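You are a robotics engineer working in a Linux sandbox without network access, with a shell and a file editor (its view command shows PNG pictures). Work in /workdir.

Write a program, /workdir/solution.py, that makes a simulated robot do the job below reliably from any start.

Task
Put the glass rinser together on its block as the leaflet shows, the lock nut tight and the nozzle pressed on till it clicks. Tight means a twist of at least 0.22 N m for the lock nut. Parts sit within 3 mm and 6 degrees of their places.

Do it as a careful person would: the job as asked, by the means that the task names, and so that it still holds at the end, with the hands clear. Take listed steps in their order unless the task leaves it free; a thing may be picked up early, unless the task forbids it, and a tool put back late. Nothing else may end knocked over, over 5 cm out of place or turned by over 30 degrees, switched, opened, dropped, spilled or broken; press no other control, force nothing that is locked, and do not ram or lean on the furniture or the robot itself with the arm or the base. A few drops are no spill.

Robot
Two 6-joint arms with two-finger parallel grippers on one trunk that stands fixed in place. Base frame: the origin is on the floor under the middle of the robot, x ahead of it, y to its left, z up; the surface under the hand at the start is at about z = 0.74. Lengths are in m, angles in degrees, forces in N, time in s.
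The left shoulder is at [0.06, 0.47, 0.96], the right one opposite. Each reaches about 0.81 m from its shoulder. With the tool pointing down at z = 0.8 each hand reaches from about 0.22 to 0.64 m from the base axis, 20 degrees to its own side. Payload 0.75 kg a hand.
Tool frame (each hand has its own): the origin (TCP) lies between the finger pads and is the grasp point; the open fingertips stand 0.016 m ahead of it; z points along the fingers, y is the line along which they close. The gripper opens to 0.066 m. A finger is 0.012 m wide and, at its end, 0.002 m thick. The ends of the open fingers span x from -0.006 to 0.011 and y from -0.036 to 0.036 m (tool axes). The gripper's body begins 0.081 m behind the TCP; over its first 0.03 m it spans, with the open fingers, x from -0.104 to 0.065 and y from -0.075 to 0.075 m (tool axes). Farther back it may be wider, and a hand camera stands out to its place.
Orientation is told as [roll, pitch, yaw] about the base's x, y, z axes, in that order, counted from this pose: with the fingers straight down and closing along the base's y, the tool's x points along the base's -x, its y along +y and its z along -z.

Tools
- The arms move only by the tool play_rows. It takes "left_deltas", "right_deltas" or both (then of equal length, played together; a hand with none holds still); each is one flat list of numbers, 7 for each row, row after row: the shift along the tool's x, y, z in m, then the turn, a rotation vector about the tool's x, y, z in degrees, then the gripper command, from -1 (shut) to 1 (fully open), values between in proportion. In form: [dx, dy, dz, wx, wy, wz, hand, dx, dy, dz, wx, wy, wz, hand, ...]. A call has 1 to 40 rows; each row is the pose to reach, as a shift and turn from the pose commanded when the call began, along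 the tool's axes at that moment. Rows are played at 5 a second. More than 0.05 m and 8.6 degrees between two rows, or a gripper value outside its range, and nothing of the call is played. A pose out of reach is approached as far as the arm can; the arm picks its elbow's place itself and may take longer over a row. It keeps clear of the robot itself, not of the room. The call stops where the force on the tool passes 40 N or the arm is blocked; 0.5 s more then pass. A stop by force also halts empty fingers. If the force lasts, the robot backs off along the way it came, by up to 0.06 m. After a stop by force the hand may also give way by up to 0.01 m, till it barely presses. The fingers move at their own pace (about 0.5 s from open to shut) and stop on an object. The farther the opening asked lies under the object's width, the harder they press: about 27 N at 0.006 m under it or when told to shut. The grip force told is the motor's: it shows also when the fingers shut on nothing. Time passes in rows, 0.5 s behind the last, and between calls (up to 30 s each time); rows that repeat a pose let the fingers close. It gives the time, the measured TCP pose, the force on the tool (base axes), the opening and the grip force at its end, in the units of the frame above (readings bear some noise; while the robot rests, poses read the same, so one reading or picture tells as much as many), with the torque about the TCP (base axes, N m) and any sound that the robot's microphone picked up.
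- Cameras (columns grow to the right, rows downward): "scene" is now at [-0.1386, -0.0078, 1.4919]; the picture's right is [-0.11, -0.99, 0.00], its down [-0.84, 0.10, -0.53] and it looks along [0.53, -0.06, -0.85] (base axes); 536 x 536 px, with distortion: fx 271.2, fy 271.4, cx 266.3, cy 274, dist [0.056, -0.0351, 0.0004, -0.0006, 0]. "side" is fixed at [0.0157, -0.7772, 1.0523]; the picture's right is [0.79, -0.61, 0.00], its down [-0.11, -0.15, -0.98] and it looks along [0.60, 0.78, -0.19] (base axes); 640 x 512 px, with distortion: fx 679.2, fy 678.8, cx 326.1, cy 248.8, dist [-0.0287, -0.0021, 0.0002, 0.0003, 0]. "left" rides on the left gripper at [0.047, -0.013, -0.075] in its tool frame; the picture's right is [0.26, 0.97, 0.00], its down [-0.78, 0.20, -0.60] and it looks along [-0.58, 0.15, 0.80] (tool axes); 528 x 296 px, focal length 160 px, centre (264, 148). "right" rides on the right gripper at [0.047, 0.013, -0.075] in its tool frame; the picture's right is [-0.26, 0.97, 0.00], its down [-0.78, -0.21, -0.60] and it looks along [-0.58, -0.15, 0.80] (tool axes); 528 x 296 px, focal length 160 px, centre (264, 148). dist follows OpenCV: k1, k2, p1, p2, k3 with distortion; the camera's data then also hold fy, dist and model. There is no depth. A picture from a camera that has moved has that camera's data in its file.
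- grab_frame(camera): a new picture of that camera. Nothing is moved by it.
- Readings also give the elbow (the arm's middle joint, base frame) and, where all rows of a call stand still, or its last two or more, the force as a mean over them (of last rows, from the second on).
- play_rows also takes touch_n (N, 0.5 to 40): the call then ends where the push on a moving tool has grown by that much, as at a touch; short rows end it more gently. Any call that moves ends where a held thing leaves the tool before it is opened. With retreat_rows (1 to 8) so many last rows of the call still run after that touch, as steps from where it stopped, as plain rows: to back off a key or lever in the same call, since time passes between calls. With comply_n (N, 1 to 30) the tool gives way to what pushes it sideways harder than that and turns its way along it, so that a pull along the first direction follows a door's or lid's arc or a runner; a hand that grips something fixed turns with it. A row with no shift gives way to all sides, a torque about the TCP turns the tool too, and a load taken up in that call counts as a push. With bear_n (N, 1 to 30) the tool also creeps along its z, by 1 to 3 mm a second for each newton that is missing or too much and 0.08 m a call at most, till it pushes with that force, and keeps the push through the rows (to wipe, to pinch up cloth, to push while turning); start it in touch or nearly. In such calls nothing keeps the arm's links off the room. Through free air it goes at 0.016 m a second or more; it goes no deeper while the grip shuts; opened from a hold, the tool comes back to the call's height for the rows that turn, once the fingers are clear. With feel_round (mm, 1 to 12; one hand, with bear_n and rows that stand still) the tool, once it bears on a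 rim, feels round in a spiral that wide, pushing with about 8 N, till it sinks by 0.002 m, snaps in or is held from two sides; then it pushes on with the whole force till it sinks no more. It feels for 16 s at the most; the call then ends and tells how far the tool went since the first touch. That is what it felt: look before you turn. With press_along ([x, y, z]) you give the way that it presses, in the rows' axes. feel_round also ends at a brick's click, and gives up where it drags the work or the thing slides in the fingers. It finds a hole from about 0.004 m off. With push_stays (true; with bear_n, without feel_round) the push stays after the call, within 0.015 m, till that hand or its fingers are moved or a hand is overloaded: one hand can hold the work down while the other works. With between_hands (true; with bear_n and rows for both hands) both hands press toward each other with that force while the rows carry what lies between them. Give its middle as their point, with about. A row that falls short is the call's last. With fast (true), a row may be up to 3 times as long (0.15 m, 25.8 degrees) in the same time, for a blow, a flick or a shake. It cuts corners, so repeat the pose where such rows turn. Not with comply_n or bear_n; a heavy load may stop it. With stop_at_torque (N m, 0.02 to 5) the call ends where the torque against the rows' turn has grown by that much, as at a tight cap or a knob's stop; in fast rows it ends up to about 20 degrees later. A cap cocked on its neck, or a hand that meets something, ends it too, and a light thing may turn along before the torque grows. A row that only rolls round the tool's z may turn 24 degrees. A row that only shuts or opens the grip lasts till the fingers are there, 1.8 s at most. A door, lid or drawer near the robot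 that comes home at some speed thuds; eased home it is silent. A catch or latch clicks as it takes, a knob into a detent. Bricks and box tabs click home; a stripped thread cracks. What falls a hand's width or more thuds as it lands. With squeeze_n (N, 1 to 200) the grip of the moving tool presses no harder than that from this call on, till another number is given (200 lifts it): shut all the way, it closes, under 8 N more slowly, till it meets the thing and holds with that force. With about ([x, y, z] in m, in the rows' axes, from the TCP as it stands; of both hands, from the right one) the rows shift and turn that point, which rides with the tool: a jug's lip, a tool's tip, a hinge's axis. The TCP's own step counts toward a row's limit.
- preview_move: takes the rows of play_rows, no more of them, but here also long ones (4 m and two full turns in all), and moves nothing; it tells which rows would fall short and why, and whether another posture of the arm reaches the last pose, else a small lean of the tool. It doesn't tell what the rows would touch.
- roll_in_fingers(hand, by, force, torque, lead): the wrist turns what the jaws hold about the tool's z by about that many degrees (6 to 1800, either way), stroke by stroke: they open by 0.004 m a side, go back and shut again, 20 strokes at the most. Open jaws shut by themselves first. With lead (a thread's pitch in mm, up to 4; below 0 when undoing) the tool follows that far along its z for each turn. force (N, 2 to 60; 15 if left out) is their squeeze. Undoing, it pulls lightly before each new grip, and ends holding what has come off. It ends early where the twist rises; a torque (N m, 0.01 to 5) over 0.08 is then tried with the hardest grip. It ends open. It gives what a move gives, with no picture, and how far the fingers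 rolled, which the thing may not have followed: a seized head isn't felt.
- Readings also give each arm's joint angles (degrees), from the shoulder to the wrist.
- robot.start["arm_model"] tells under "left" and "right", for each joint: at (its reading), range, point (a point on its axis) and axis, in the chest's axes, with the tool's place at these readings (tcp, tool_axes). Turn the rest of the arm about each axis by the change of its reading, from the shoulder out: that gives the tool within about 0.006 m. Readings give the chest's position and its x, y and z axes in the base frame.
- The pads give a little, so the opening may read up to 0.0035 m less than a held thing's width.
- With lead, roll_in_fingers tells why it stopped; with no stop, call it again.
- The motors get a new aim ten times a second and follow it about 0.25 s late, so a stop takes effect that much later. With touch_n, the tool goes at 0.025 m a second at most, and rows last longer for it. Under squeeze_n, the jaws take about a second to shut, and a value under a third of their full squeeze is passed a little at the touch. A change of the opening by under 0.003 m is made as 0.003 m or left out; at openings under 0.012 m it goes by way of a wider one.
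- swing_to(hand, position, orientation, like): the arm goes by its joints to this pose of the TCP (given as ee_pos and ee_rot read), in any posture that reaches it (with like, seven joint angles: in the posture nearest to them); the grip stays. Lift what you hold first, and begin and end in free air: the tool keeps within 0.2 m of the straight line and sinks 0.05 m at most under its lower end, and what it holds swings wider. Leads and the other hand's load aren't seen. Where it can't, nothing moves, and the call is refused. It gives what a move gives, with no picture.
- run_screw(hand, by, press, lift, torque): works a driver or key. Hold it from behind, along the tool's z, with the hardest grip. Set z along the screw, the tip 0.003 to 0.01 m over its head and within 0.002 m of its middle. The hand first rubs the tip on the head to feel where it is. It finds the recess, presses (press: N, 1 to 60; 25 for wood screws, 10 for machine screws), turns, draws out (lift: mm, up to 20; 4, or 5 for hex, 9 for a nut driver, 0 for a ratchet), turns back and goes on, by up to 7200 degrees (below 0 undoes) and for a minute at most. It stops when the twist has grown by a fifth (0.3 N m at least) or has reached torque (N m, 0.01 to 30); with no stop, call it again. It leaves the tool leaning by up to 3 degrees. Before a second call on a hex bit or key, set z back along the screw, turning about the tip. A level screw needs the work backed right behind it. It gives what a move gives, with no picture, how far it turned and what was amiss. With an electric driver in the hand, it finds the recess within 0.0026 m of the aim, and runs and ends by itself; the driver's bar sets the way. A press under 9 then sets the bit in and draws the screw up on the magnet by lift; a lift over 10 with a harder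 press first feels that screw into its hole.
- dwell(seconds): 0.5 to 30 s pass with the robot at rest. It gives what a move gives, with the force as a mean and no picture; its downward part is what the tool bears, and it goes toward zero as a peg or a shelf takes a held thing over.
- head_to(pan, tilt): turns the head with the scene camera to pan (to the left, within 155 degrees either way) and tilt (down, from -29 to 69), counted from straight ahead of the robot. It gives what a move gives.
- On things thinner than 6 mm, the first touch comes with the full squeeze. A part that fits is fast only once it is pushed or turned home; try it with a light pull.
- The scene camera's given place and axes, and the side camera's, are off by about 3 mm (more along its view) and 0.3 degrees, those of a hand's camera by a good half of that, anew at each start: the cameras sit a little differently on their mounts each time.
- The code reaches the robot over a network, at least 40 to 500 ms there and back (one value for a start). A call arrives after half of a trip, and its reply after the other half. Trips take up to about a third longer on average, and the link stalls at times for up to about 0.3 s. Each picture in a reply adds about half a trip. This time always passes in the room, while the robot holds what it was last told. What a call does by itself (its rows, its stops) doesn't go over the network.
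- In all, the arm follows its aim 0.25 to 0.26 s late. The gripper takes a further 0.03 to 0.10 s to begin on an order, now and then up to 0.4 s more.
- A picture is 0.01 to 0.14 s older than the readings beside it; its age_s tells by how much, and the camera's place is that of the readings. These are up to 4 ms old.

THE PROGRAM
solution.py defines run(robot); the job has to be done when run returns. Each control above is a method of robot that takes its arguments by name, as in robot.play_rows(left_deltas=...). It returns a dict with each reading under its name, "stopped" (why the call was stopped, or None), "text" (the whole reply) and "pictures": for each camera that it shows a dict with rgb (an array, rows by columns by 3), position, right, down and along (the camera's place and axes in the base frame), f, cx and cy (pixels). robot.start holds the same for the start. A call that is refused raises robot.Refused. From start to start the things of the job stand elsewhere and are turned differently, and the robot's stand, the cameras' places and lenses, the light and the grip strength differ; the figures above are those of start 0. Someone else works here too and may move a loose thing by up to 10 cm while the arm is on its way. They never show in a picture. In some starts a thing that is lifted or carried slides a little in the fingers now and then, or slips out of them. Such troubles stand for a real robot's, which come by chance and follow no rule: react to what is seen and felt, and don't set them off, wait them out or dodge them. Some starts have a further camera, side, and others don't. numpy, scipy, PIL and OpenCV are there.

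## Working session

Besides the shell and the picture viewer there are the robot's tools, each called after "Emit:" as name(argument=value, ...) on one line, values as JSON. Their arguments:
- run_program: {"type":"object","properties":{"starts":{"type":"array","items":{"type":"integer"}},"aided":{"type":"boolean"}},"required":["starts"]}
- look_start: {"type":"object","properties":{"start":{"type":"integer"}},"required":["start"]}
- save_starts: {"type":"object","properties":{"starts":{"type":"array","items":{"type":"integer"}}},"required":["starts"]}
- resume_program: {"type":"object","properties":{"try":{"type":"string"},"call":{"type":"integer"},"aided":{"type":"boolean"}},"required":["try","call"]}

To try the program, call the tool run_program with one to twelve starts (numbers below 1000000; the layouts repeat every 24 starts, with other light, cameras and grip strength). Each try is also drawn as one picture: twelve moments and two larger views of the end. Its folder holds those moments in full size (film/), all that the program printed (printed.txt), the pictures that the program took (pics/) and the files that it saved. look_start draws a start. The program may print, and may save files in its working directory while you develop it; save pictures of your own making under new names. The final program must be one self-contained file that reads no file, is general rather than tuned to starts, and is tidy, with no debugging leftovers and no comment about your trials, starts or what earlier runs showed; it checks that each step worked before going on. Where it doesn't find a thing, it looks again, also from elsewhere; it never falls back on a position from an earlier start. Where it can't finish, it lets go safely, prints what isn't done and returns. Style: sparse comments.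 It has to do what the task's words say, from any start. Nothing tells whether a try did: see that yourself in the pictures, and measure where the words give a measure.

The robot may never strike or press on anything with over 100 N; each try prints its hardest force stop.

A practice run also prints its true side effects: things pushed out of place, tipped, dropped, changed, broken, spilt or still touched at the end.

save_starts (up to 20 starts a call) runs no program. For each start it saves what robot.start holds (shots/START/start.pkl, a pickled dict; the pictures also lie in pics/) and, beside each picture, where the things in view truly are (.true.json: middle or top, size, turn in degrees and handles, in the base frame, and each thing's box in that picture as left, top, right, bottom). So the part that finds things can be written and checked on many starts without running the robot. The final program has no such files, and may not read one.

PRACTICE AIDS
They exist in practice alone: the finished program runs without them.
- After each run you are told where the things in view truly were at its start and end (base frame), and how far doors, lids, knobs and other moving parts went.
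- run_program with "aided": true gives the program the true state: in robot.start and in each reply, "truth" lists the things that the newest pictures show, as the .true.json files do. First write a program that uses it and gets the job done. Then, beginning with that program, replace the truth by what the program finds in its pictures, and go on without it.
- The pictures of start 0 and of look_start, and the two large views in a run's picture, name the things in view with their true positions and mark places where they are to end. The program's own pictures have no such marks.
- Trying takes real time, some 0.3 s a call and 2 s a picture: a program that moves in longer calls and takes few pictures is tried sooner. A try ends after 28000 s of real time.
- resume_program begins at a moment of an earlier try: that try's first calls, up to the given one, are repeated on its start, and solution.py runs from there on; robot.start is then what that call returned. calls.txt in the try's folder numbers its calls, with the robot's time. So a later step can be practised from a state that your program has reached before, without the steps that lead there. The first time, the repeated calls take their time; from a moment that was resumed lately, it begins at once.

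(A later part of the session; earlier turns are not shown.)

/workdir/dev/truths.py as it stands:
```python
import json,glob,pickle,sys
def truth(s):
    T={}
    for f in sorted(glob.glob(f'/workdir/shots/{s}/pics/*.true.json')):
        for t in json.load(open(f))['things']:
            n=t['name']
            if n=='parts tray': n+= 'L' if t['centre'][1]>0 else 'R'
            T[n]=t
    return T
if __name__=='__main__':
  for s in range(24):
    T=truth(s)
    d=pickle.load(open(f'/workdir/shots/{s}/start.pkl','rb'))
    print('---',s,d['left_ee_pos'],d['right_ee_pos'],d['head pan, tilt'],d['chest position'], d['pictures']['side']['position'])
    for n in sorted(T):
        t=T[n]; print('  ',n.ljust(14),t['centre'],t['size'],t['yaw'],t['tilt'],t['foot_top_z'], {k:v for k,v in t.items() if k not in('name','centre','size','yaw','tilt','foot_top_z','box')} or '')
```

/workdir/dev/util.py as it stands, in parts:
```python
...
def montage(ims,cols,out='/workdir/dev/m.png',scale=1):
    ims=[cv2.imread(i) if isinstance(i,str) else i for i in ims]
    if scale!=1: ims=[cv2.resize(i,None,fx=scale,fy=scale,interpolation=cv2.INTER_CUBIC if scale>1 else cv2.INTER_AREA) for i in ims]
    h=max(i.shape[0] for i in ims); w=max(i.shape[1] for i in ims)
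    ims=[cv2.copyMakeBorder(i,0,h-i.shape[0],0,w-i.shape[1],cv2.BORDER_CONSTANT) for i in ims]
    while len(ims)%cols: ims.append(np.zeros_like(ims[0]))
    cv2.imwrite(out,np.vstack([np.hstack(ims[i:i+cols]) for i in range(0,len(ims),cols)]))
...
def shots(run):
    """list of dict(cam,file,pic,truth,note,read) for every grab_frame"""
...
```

Emit:
run_program(starts=[48,49,50,51,52,53,54,55,56,57,58,59], aided=true)

```text
start 48: the program ran to its end; ended at 70 s after 35 calls; force stops 0; side effects: none; picture: runs/024_start48/film.png
truly, at the start (base frame, m): holding block middle [0.502, -0.051, 0.76], turned -92.0 degrees; valve body middle [0.458, 0.085, 0.769], turned -90.0 degrees; valve ball middle [0.579, 0.32, 0.746], turned -176.0 degrees; valve spring middle [0.523, 0.303, 0.749], turned -96.0 degrees; plunger middle [0.443, 0.169, 0.771], turned 10.0 degrees; rubber seal middle [0.538, 0.157, 0.755], turned -90.0 degrees; drip dish middle [0.599, -0.31, 0.754], turned -92.0 degrees; fibre washer middle [0.538, 0.079, 0.754], turned -90.0 degrees; rubber boot middle [0.437, 0.263, 0.752], turned -60.0 degrees; press star middle [0.482, -0.213, 0.76], turned -92.0 degrees; lock nut middle [0.643, 0.244, 0.75], turned -95.0 degrees; spray nozzle middle [0.469, -0.325, 0.756], turned -92.0 degrees; parts tray middle [0.546, -0.267, 0.751], turned -92.0 degrees; parts tray middle [0.538, 0.155, 0.748], turned -90.0 degrees
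truly, at the end (base frame, m): holding block middle [0.502, -0.051, 0.76], turned -92.0 degrees; valve body middle [0.458, 0.085, 0.769], turned -90.0 degrees; valve ball middle [0.579, 0.32, 0.746], turned -176.0 degrees; valve spring middle [0.523, 0.303, 0.749], turned -96.0 degrees; plunger middle [0.443, 0.169, 0.771], turned 10.0 degrees; rubber seal middle [0.538, 0.157, 0.755], turned -90.0 degrees; drip dish middle [0.599, -0.31, 0.754], turned -92.0 degrees; fibre washer middle [0.538, 0.079, 0.754], turned -90.0 degrees; rubber boot middle [0.437, 0.263, 0.752], turned -60.0 degrees; press star middle [0.482, -0.213, 0.76], turned -92.0 degrees; lock nut middle [0.643, 0.244, 0.75], turned -95.0 degrees; spray nozzle middle [0.469, -0.325, 0.756], turned -92.0 degrees; parts tray middle [0.546, -0.267, 0.751], turned -92.0 degrees; parts tray middle [0.538, 0.155, 0.748], turned -90.0 degrees

start 49: the program ran to its end; ended at 69 s after 35 calls; force stops 0; side effects: none; picture: runs/024_start49/film.png
truly, at the start (base frame, m): holding block middle [0.511, 0.049, 0.76], turned -92.0 degrees; valve body middle [0.477, 0.183, 0.769], turned -56.0 degrees; valve ball middle [0.582, 0.268, 0.75], turned -23.0 degrees; valve spring middle [0.558, 0.424, 0.749], turned 87.0 degrees; plunger middle [0.423, 0.304, 0.771], turned 132.0 degrees; rubber seal middle [0.538, 0.257, 0.755], turned -90.0 degrees; drip dish middle [0.594, -0.199, 0.754], turned -88.0 degrees; fibre washer middle [0.538, 0.179, 0.754], turned -90.0 degrees; rubber boot middle [0.396, 0.396, 0.748], turned 135.0 degrees; press star middle [0.47, -0.113, 0.76], turned -88.0 degrees; lock nut middle [0.579, 0.339, 0.75], turned -144.0 degrees; spray nozzle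 middle [0.465, -0.225, 0.756], turned -88.0 degrees; parts tray middle [0.538, 0.255, 0.748], turned -90.0 degrees; parts tray middle [0.538, -0.162, 0.751], turned -88.0 degrees
truly, at the end (base frame, m): holding block middle [0.511, 0.049, 0.76], turned -92.0 degrees; valve body middle [0.477, 0.183, 0.769], turned -56.0 degrees; valve ball middle [0.582, 0.268, 0.75], turned -23.0 degrees; valve spring middle [0.558, 0.424, 0.749], turned 87.0 degrees; plunger middle [0.423, 0.304, 0.771], turned 132.0 degrees; rubber seal middle [0.538, 0.257, 0.755], turned -90.0 degrees; drip dish middle [0.594, -0.199, 0.754], turned -88.0 degrees; fibre washer middle [0.538, 0.179, 0.754], turned -90.0 degrees; rubber boot middle [0.396, 0.396, 0.748], turned 135.0 degrees; press star middle [0.47, -0.113, 0.76], turned -88.0 degrees; lock nut middle [0.579, 0.339, 0.75], turned -144.0 degrees; spray nozzle middle [0.465, -0.225, 0.756], turned -88.0 degrees; parts tray middle [0.538, 0.255, 0.748], turned -90.0 degrees; parts tray middle [0.538, -0.162, 0.751], turned -88.0 degrees

start 50: the program ran to its end; ended at 59 s after 35 calls; force stops 0; side effects: none; picture: runs/024_start50/film.png
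truly, at the start (base frame, m): holding block middle [0.483, 0.09, 0.76], turned 11.0 degrees; valve body middle [0.591, 0.405, 0.769], turned 143.0 degrees; valve ball middle [0.495, 0.394, 0.75], turned 151.0 degrees; valve spring middle [0.447, 0.243, 0.753], turned 145.0 degrees; plunger middle [0.653, 0.234, 0.771], turned -23.0 degrees; rubber seal middle [0.538, 0.307, 0.755], turned -90.0 degrees; drip dish middle [0.599, -0.169, 0.754], turned -89.0 degrees; fibre washer middle [0.538, 0.229, 0.754], turned -90.0 degrees; rubber boot middle [0.643, 0.324, 0.752], turned -95.0 degrees; press star middle [0.477, -0.079, 0.76], turned -89.0 degrees; lock nut middle [0.468, 0.47, 0.746], turned -30.0 degrees; spray nozzle middle [0.47, -0.191, 0.756], turned -89.0 degrees; parts tray middle [0.544, -0.13, 0.751], turned -89.0 degrees; parts tray middle [0.538, 0.305, 0.748], turned -90.0 degrees
truly, at the end (base frame, m): holding block middle [0.483, 0.09, 0.76], turned 11.0 degrees; valve body middle [0.591, 0.405, 0.769], turned 143.0 degrees; valve ball middle [0.495, 0.394, 0.75], turned 151.0 degrees; valve spring middle [0.447, 0.243, 0.753], turned 145.0 degrees; plunger middle [0.653, 0.234, 0.771], turned -23.0 degrees; rubber seal middle [0.538, 0.307, 0.755], turned -90.0 degrees; drip dish middle [0.599, -0.169, 0.754], turned -89.0 degrees; fibre washer middle [0.538, 0.229, 0.754], turned -90.0 degrees; rubber boot middle [0.643, 0.324, 0.752], turned -95.0 degrees; press star middle [0.477, -0.079, 0.76], turned -89.0 degrees; lock nut middle [0.468, 0.47, 0.746], turned -30.0 degrees; spray nozzle middle [0.47, -0.191, 0.756], turned -89.0 degrees; parts tray middle [0.538, 0.305, 0.748], turned -90.0 degrees; parts tray middle [0.544, -0.13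, 0.751], turned -89.0 degrees

start 51: the program ran to its end; ended at 62 s after 35 calls; force stops 0; side effects: none; picture: runs/024_start51/film.png
truly, at the start (base frame, m): holding block middle [0.462, 0.035, 0.76], turned -88.0 degrees; valve body middle [0.629, 0.265, 0.769], turned 142.0 degrees; valve ball middle [0.44, 0.286, 0.75], turned 61.0 degrees; valve spring middle [0.613, 0.202, 0.753], turned -159.0 degrees; plunger middle [0.61, 0.367, 0.771], turned 166.0 degrees; rubber seal middle [0.538, 0.257, 0.755], turned -90.0 degrees; drip dish middle [0.601, -0.216, 0.754], turned -87.0 degrees; fibre washer middle [0.538, 0.179, 0.754], turned -90.0 degrees; rubber boot middle [0.449, 0.419, 0.748], turned -179.0 degrees; press star middle [0.476, -0.13, 0.76], turned -87.0 degrees; lock nut middle [0.616, 0.423, 0.746], turned 20.0 degrees; spray nozzle middle [0.472, -0.242, 0.756], turned -87.0 degrees; parts tray middle [0.544, -0.178, 0.751], turned -87.0 degrees; parts tray middle [0.538, 0.255, 0.748], turned -90.0 degrees
truly, at the end (base frame, m): holding block middle [0.462, 0.035, 0.76], turned -88.0 degrees; valve body middle [0.629, 0.265, 0.769], turned 142.0 degrees; valve ball middle [0.44, 0.286, 0.75], turned 61.0 degrees; valve spring middle [0.613, 0.202, 0.753], turned -159.0 degrees; plunger middle [0.61, 0.367, 0.771], turned 166.0 degrees; rubber seal middle [0.538, 0.257, 0.755], turned -90.0 degrees; drip dish middle [0.601, -0.216, 0.754], turned -87.0 degrees; fibre washer middle [0.538, 0.179, 0.754], turned -90.0 degrees; rubber boot middle [0.449, 0.419, 0.748], turned -179.0 degrees; press star middle [0.476, -0.13, 0.76], turned -87.0 degrees; lock nut middle [0.616, 0.423, 0.746], turned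 20.0 degrees; spray nozzle middle [0.472, -0.242, 0.756], turned -87.0 degrees; parts tray middle [0.538, 0.255, 0.748], turned -90.0 degrees; parts tray middle [0.544, -0.178, 0.751], turned -87.0 degrees

start 52: the program ran to its end; ended at 60 s after 35 calls; force stops 0; side effects: none; picture: runs/024_start52/film.png
truly, at the start (base frame, m): holding block middle [0.529, 0.097, 0.76], turned 100.0 degrees; valve body middle [0.439, 0.231, 0.769], turned -18.0 degrees; valve ball middle [0.417, 0.315, 0.75], turned 58.0 degrees; valve spring middle [0.498, 0.405, 0.753], turned -155.0 degrees; plunger middle [0.611, 0.34, 0.771], turned -175.0 degrees; rubber seal middle [0.538, 0.307, 0.755], turned -90.0 degrees; drip dish middle [0.593, -0.165, 0.754], turned -90.0 degrees; fibre washer middle [0.538, 0.229, 0.754], turned -90.0 degrees; rubber boot middle [0.472, 0.468, 0.748], turned -173.0 degrees; press star middle [0.472, -0.073, 0.76], turned -90.0 degrees; lock nut middle [0.608, 0.277, 0.75], turned 61.0 degrees; spray nozzle middle [0.463, -0.185, 0.756], turned -90.0 degrees; parts tray middle [0.538, -0.125, 0.751], turned -90.0 degrees; parts tray middle [0.538, 0.305, 0.748], turned -90.0 degrees
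truly, at the end (base frame, m): holding block middle [0.529, 0.097, 0.76], turned 100.0 degrees; valve body middle [0.439, 0.231, 0.769], turned -18.0 degrees; valve ball middle [0.417, 0.315, 0.75], turned 58.0 degrees; valve spring middle [0.498, 0.405, 0.753], turned -155.0 degrees; plunger middle [0.611, 0.34, 0.771], turned -175.0 degrees; rubber seal middle [0.538, 0.307, 0.755], turned -90.0 degrees; drip dish middle [0.593, -0.165, 0.754], turned -90.0 degrees; fibre washer middle [0.538, 0.229, 0.754], turned -90.0 degrees; rubber boot middle [0.472, 0.468, 0.748], turned -173.0 degrees; press star middle [0.472, -0.073, 0.76], turned -90.0 degrees; lock nut middle [0.608, 0.277, 0.75], turned 61.0 degrees; spray nozzle middle [0.463, -0.185, 0.756], turned -90.0 degrees; parts tray middle [0.538, 0.305, 0.748], turned -90.0 degrees; parts tray middle [0.538, -0.125, 0.751], turned -90.0 degrees

start 53: the program ran to its end; ended at 56 s after 35 calls; force stops 0; side effects: none; picture: runs/024_start53/film.png
truly, at the start (base frame, m): holding block middle [0.513, 0.04, 0.76], turned -90.0 degrees; valve body middle [0.488, 0.326, 0.769], turned 147.0 degrees; valve ball middle [0.478, 0.184, 0.75], turned 66.0 degrees; valve spring middle [0.664, 0.255, 0.753], turned 102.0 degrees; plunger middle [0.499, 0.428, 0.767], turned -4.0 degrees; rubber seal middle [0.538, 0.257, 0.755], turned -90.0 degrees; drip dish middle [0.593, -0.206, 0.754], turned -91.0 degrees; fibre washer middle [0.538, 0.179, 0.754], turned -90.0 degrees; rubber boot middle [0.556, 0.424, 0.748], turned -40.0 degrees; press star middle [0.474, -0.112, 0.76], turned -91.0 degrees; lock nut middle [0.63, 0.317, 0.75], turned 158.0 degrees; spray nozzle middle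 [0.462, -0.223, 0.756], turned -91.0 degrees; parts tray middle [0.538, 0.255, 0.748], turned -90.0 degrees; parts tray middle [0.539, -0.165, 0.751], turned -91.0 degrees
truly, at the end (base frame, m): holding block middle [0.513, 0.04, 0.76], turned -90.0 degrees; valve body middle [0.488, 0.326, 0.769], turned 147.0 degrees; valve ball middle [0.478, 0.184, 0.75], turned 66.0 degrees; valve spring middle [0.664, 0.255, 0.753], turned 102.0 degrees; plunger middle [0.499, 0.428, 0.767], turned -4.0 degrees; rubber seal middle [0.538, 0.257, 0.755], turned -90.0 degrees; drip dish middle [0.593, -0.206, 0.754], turned -91.0 degrees; fibre washer middle [0.538, 0.179, 0.754], turned -90.0 degrees; rubber boot middle [0.556, 0.424, 0.748], turned -40.0 degrees; press star middle [0.474, -0.112, 0.76], turned -91.0 degrees; lock nut middle [0.63, 0.317, 0.75], turned 158.0 degrees; spray nozzle middle [0.462, -0.223, 0.756], turned -91.0 degrees; parts tray middle [0.538, 0.255, 0.748], turned -90.0 degrees; parts tray middle [0.539, -0.165, 0.751], turned -91.0 degrees

start 54: the program ran to its end; ended at 69 s after 35 calls; force stops 0; side effects: none; picture: runs/024_start54/film.png
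truly, at the start (base frame, m): holding block middle [0.492, 0.081, 0.76], turned -92.0 degrees; valve body middle [0.458, 0.235, 0.769], turned -90.0 degrees; valve ball middle [0.645, 0.462, 0.746], turned 81.0 degrees; valve spring middle [0.647, 0.293, 0.753], turned 119.0 degrees; plunger middle [0.419, 0.438, 0.767], turned 61.0 degrees; rubber seal middle [0.538, 0.307, 0.755], turned -90.0 degrees; drip dish middle [0.593, -0.165, 0.754], turned -90.0 degrees; fibre washer middle [0.538, 0.229, 0.754], turned -90.0 degrees; rubber boot middle [0.471, 0.462, 0.748], turned 42.0 degrees; press star middle [0.472, -0.073, 0.76], turned -90.0 degrees; lock nut middle [0.619, 0.404, 0.75], turned 137.0 degrees; spray nozzle middle [0.463, -0.185, 0.756], turned -90.0 degrees; parts tray middle [0.538, 0.305, 0.748], turned -90.0 degrees; parts tray middle [0.538, -0.125, 0.751], turned -90.0 degrees; glass rinser leaflet middle [0.785, 0.141, 0.873], turned -90.0 degrees
truly, at the end (base frame, m): holding block middle [0.492, 0.081, 0.76], turned -92.0 degrees; valve body middle [0.458, 0.235, 0.769], turned -90.0 degrees; valve ball middle [0.645, 0.462, 0.746], turned 81.0 degrees; valve spring middle [0.647, 0.293, 0.753], turned 119.0 degrees; plunger middle [0.419, 0.438, 0.767], turned 61.0 degrees; rubber seal middle [0.538, 0.307, 0.755], turned -90.0 degrees; drip dish middle [0.593, -0.165, 0.754], turned -90.0 degrees; fibre washer middle [0.538, 0.229, 0.754], turned -90.0 degrees; rubber boot middle [0.471, 0.462, 0.748], turned 42.0 degrees; press star middle [0.472, -0.073, 0.76], turned -90.0 degrees; lock nut middle [0.619, 0.404, 0.75], turned 137.0 degrees; spray nozzle middle [0.463, -0.185, 0.756], turned -90.0 degrees; parts tray middle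 [0.538, 0.305, 0.748], turned -90.0 degrees; parts tray middle [0.538, -0.125, 0.751], turned -90.0 degrees

start 55: the program ran to its end; ended at 60 s after 35 calls; force stops 0; side effects: none; picture: runs/024_start55/film.png
truly, at the start (base frame, m): holding block middle [0.487, -0.059, 0.76], turned -83.0 degrees; valve body middle [0.423, 0.098, 0.769], turned -154.0 degrees; valve ball middle [0.62, 0.266, 0.75], turned 92.0 degrees; valve spring middle [0.458, 0.299, 0.746], turned 175.0 degrees; plunger middle [0.417, 0.243, 0.771], turned -34.0 degrees; rubber seal middle [0.538, 0.157, 0.755], turned -90.0 degrees; drip dish middle [0.598, -0.307, 0.754], turned -89.0 degrees; fibre washer middle [0.538, 0.079, 0.754], turned -90.0 degrees; rubber boot middle [0.537, 0.317, 0.748], turned 24.0 degrees; press star middle [0.475, -0.218, 0.76], turned -89.0 degrees; lock nut middle [0.449, 0.182, 0.75], turned -9.0 degrees; spray nozzle middle [0.468, -0.33, 0.756], turned -89.0 degrees; parts tray middle [0.542, -0.268, 0.751], turned -89.0 degrees; parts tray middle [0.538, 0.155, 0.748], turned -90.0 degrees
truly, at the end (base frame, m): holding block middle [0.487, -0.059, 0.76], turned -83.0 degrees; valve body middle [0.423, 0.098, 0.769], turned -154.0 degrees; valve ball middle [0.62, 0.266, 0.75], turned 92.0 degrees; valve spring middle [0.458, 0.299, 0.746], turned 175.0 degrees; plunger middle [0.417, 0.243, 0.771], turned -34.0 degrees; rubber seal middle [0.538, 0.157, 0.755], turned -90.0 degrees; drip dish middle [0.598, -0.307, 0.754], turned -89.0 degrees; fibre washer middle [0.538, 0.079, 0.754], turned -90.0 degrees; rubber boot middle [0.537, 0.317, 0.748], turned 24.0 degrees; press star middle [0.475, -0.218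, 0.76], turned -89.0 degrees; lock nut middle [0.449, 0.182, 0.75], turned -9.0 degrees; spray nozzle middle [0.468, -0.33, 0.756], turned -89.0 degrees; parts tray middle [0.542, -0.268, 0.751], turned -89.0 degrees; parts tray middle [0.538, 0.155, 0.748], turned -90.0 degrees

start 56: the program ran to its end; ended at 57 s after 35 calls; force stops 0; side effects: none; picture: runs/024_start56/film.png
truly, at the start (base frame, m): holding block middle [0.503, 0.034, 0.76], turned -92.0 degrees; valve body middle [0.393, 0.426, 0.765], turned -121.0 degrees; valve ball middle [0.487, 0.283, 0.75], turned 151.0 degrees; valve spring middle [0.647, 0.247, 0.753], turned 39.0 degrees; plunger middle [0.508, 0.332, 0.771], turned -113.0 degrees; rubber seal middle [0.538, 0.257, 0.755], turned -90.0 degrees; drip dish middle [0.594, -0.215, 0.754], turned -85.0 degrees; fibre washer middle [0.538, 0.179, 0.754], turned -90.0 degrees; rubber boot middle [0.592, 0.331, 0.752], turned 14.0 degrees; press star middle [0.466, -0.135, 0.76], turned -85.0 degrees; lock nut middle [0.647, 0.3, 0.75], turned -84.0 degrees; spray nozzle middle [0.466, -0.246, 0.756], turned -85.0 degrees; parts tray middle [0.538, 0.255, 0.748], turned -90.0 degrees; parts tray middle [0.536, -0.18, 0.751], turned -85.0 degrees
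truly, at the end (base frame, m): holding block middle [0.503, 0.034, 0.76], turned -92.0 degrees; valve body middle [0.393, 0.426, 0.765], turned -121.0 degrees; valve ball middle [0.487, 0.283, 0.75], turned 151.0 degrees; valve spring middle [0.647, 0.247, 0.753], turned 39.0 degrees; plunger middle [0.508, 0.332, 0.771], turned -113.0 degrees; rubber seal middle [0.538, 0.257, 0.755], turned -90.0 degrees; drip dish middle [0.594, -0.215, 0.754], turned -85.0 degrees; fibre washer middle [0.538, 0.179, 0.754], turned -90.0 degrees; rubber boot middle [0.592, 0.331, 0.752], turned 14.0 degrees; press star middle [0.466, -0.135, 0.76], turned -85.0 degrees; lock nut middle [0.647, 0.3, 0.75], turned -84.0 degrees; spray nozzle middle [0.466, -0.246, 0.756], turned -85.0 degrees; parts tray middle [0.538, 0.255, 0.748], turned -90.0 degrees; parts tray middle [0.536, -0.18, 0.751], turned -85.0 degrees

start 57: the program ran to its end; ended at 66 s after 35 calls; force stops 0; side effects: none; picture: runs/024_start57/film.png
truly, at the start (base frame, m): holding block middle [0.511, 0.03, 0.76], turned -87.0 degrees; valve body middle [0.432, 0.182, 0.769], turned 122.0 degrees; valve spring middle [0.625, 0.243, 0.753], turned -91.0 degrees; plunger middle [0.594, 0.193, 0.771], turned 133.0 degrees; rubber seal middle [0.538, 0.257, 0.755], turned -90.0 degrees; drip dish middle [0.593, -0.215, 0.754], turned -90.0 degrees; fibre washer middle [0.538, 0.179, 0.754], turned -90.0 degrees; rubber boot middle [0.478, 0.338, 0.752], turned -138.0 degrees; press star middle [0.472, -0.123, 0.76], turned -90.0 degrees; lock nut middle [0.601, 0.293, 0.75], turned -41.0 degrees; spray nozzle middle [0.463, -0.235, 0.756], turned -90.0 degrees; parts tray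 middle [0.538, 0.255, 0.748], turned -90.0 degrees; parts tray middle [0.538, -0.175, 0.751], turned -90.0 degrees
truly, at the end (base frame, m): holding block middle [0.511, 0.03, 0.76], turned -87.0 degrees; valve body middle [0.432, 0.182, 0.769], turned 122.0 degrees; valve spring middle [0.625, 0.243, 0.753], turned -91.0 degrees; plunger middle [0.594, 0.193, 0.771], turned 133.0 degrees; rubber seal middle [0.538, 0.257, 0.755], turned -90.0 degrees; drip dish middle [0.593, -0.215, 0.754], turned -90.0 degrees; fibre washer middle [0.538, 0.179, 0.754], turned -90.0 degrees; rubber boot middle [0.478, 0.338, 0.752], turned -138.0 degrees; press star middle [0.472, -0.123, 0.76], turned -90.0 degrees; lock nut middle [0.601, 0.293, 0.75], turned -41.0 degrees; spray nozzle middle [0.463, -0.235, 0.756], turned -90.0 degrees; parts tray middle [0.538, 0.255, 0.748], turned -90.0 degrees; parts tray middle [0.538, -0.175, 0.751], turned -90.0 degrees

start 58: the program ran to its end; ended at 62 s after 35 calls; force stops 0; side effects: none; picture: runs/024_start58/film.png
truly, at the start (base frame, m): holding block middle [0.489, 0.084, 0.76], turned -92.0 degrees; valve body middle [0.431, 0.257, 0.769], turned -171.0 degrees; valve ball middle [0.413, 0.333, 0.75], turned -90.0 degrees; valve spring middle [0.479, 0.352, 0.753], turned -136.0 degrees; plunger middle [0.466, 0.438, 0.767], turned -138.0 degrees; rubber seal middle [0.538, 0.307, 0.755], turned -90.0 degrees; drip dish middle [0.593, -0.165, 0.754], turned -90.0 degrees; fibre washer middle [0.538, 0.229, 0.754], turned -90.0 degrees; rubber boot middle [0.606, 0.311, 0.752], turned -24.0 degrees; press star middle [0.472, -0.073, 0.76], turned -90.0 degrees; lock nut middle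 [0.568, 0.406, 0.75], turned 163.0 degrees; spray nozzle middle [0.463, -0.185, 0.756], turned -90.0 degrees; parts tray middle [0.538, 0.305, 0.748], turned -90.0 degrees; parts tray middle [0.538, -0.125, 0.751], turned -90.0 degrees
truly, at the end (base frame, m): holding block middle [0.489, 0.084, 0.76], turned -92.0 degrees; valve body middle [0.431, 0.257, 0.769], turned -171.0 degrees; valve ball middle [0.413, 0.333, 0.75], turned -90.0 degrees; valve spring middle [0.479, 0.352, 0.753], turned -136.0 degrees; plunger middle [0.466, 0.438, 0.767], turned -138.0 degrees; rubber seal middle [0.538, 0.307, 0.755], turned -90.0 degrees; drip dish middle [0.593, -0.165, 0.754], turned -90.0 degrees; fibre washer middle [0.538, 0.229, 0.754], turned -90.0 degrees; rubber boot middle [0.606, 0.311, 0.752], turned -24.0 degrees; press star middle [0.472, -0.073, 0.76], turned -90.0 degrees; lock nut middle [0.568, 0.406, 0.75], turned 163.0 degrees; spray nozzle middle [0.463, -0.185, 0.756], turned -90.0 degrees; parts tray middle [0.538, 0.305, 0.748], turned -90.0 degrees; parts tray middle [0.538, -0.125, 0.751], turned -90.0 degrees

start 59: the program ran to its end; ended at 65 s after 35 calls; force stops 0; side effects: none; picture: runs/024_start59/film.png
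truly, at the start (base frame, m): holding block middle [0.513, -0.01, 0.76], turned -90.0 degrees; valve body middle [0.643, 0.174, 0.769], turned 122.0 degrees; valve spring middle [0.637, 0.304, 0.753], turned 44.0 degrees; plunger middle [0.574, 0.272, 0.771], turned 20.0 degrees; rubber seal middle [0.538, 0.207, 0.755], turned -90.0 degrees; drip dish middle [0.588, -0.26, 0.754], turned -86.0 degrees; fibre washer middle [0.538, 0.129, 0.754], turned -90.0 degrees; rubber boot middle [0.475, 0.312, 0.752], turned -155.0 degrees; press star middle [0.461, -0.177, 0.76], turned -86.0 degrees; lock nut middle [0.607, 0.365, 0.746], turned 61.0 degrees; spray nozzle middle [0.46, -0.289, 0.756], turned -86.0 degrees; parts tray middle [0.531, -0.224, 0.751], turned -86.0 degrees
truly, at the end (base frame, m): holding block middle [0.513, -0.01, 0.76], turned -90.0 degrees; valve body middle [0.643, 0.174, 0.769], turned 122.0 degrees; valve spring middle [0.637, 0.304, 0.753], turned 44.0 degrees; plunger middle [0.574, 0.272, 0.771], turned 20.0 degrees; rubber seal middle [0.538, 0.207, 0.755], turned -90.0 degrees; drip dish middle [0.588, -0.26, 0.754], turned -86.0 degrees; fibre washer middle [0.538, 0.129, 0.754], turned -90.0 degrees; rubber boot middle [0.475, 0.312, 0.752], turned -155.0 degrees; press star middle [0.461, -0.177, 0.76], turned -86.0 degrees; lock nut middle [0.607, 0.365, 0.746], turned 61.0 degrees; spray nozzle middle [0.46, -0.289, 0.756], turned -86.0 degrees; parts tray middle [0.531, -0.224, 0.751], turned -86.0 degrees; parts tray middle [0.538, 0.205, 0.748], turned -90.0 degrees
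```

```bash
cd /workdir/dev; cat > d3.py <<'E'
from core import *
ims=[]
for s in range(48,60):
    S=shots(f'024_start{s}'); ims.append(cv2.imread(S[0]['file'])[110:350,90:450])
    for x in S:
        if 'glass rinser leaflet' in x['truth']: t=x['truth']['glass rinser leaflet']; print(s,t['centre'],t['size'],t['yaw'],t['tilt'],t['foot_top_z']); break
montage(ims,4,scale=1.3)
S=shots('024_start53'); montage([x['file'] for x in S[1:15]]+[cv2.resize(cv2.imread('/workdir/shots/5/pics/000_side.png'),(370,296))],3,out='m1.png')
E
python3 d3.py; tail -1 ../runs/024_start53/dev.txt
```

```text
48 [0.799, -0.094, 0.873] [0.42, 0.193, 0.265] -89.0 0 [0.74, 1.005]
49 [0.82, 0.051, 0.873] [0.42, 0.193, 0.265] -93.0 0 [0.74, 1.005]
50 [0.818, 0.096, 0.873] [0.42, 0.193, 0.265] -89.0 0 [0.74, 1.005]
51 [0.817, 0.064, 0.873] [0.42, 0.193, 0.265] -86.0 0 [0.74, 1.005]
52 [0.811, 0.186, 0.873] [0.42, 0.193, 0.265] -88.0 0 [0.74, 1.005]
53 [0.823, 0.083, 0.873] [0.42, 0.193, 0.265] -92.0 0 [0.74, 1.005]
54 [0.785, 0.141, 0.873] [0.42, 0.193, 0.265] -90.0 0 [0.74, 1.005]
55 [0.817, -0.11, 0.873] [0.42, 0.193, 0.265] -95.0 0 [0.74, 1.005]
56 [0.802, 0.147, 0.873] [0.42, 0.193, 0.265] -91.0 0 [0.74, 1.005]
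57 [0.796, 0.015, 0.873] [0.42, 0.193, 0.265] -91.0 0 [0.74, 1.005]
58 [0.808, 0.038, 0.873] [0.42, 0.193, 0.265] -85.0 0 [0.74, 1.005]
59 [0.82, -0.003, 0.873] [0.42, 0.193, 0.265] -94.0 0 [0.74, 1.005]
wall 52 sim 55.8
```

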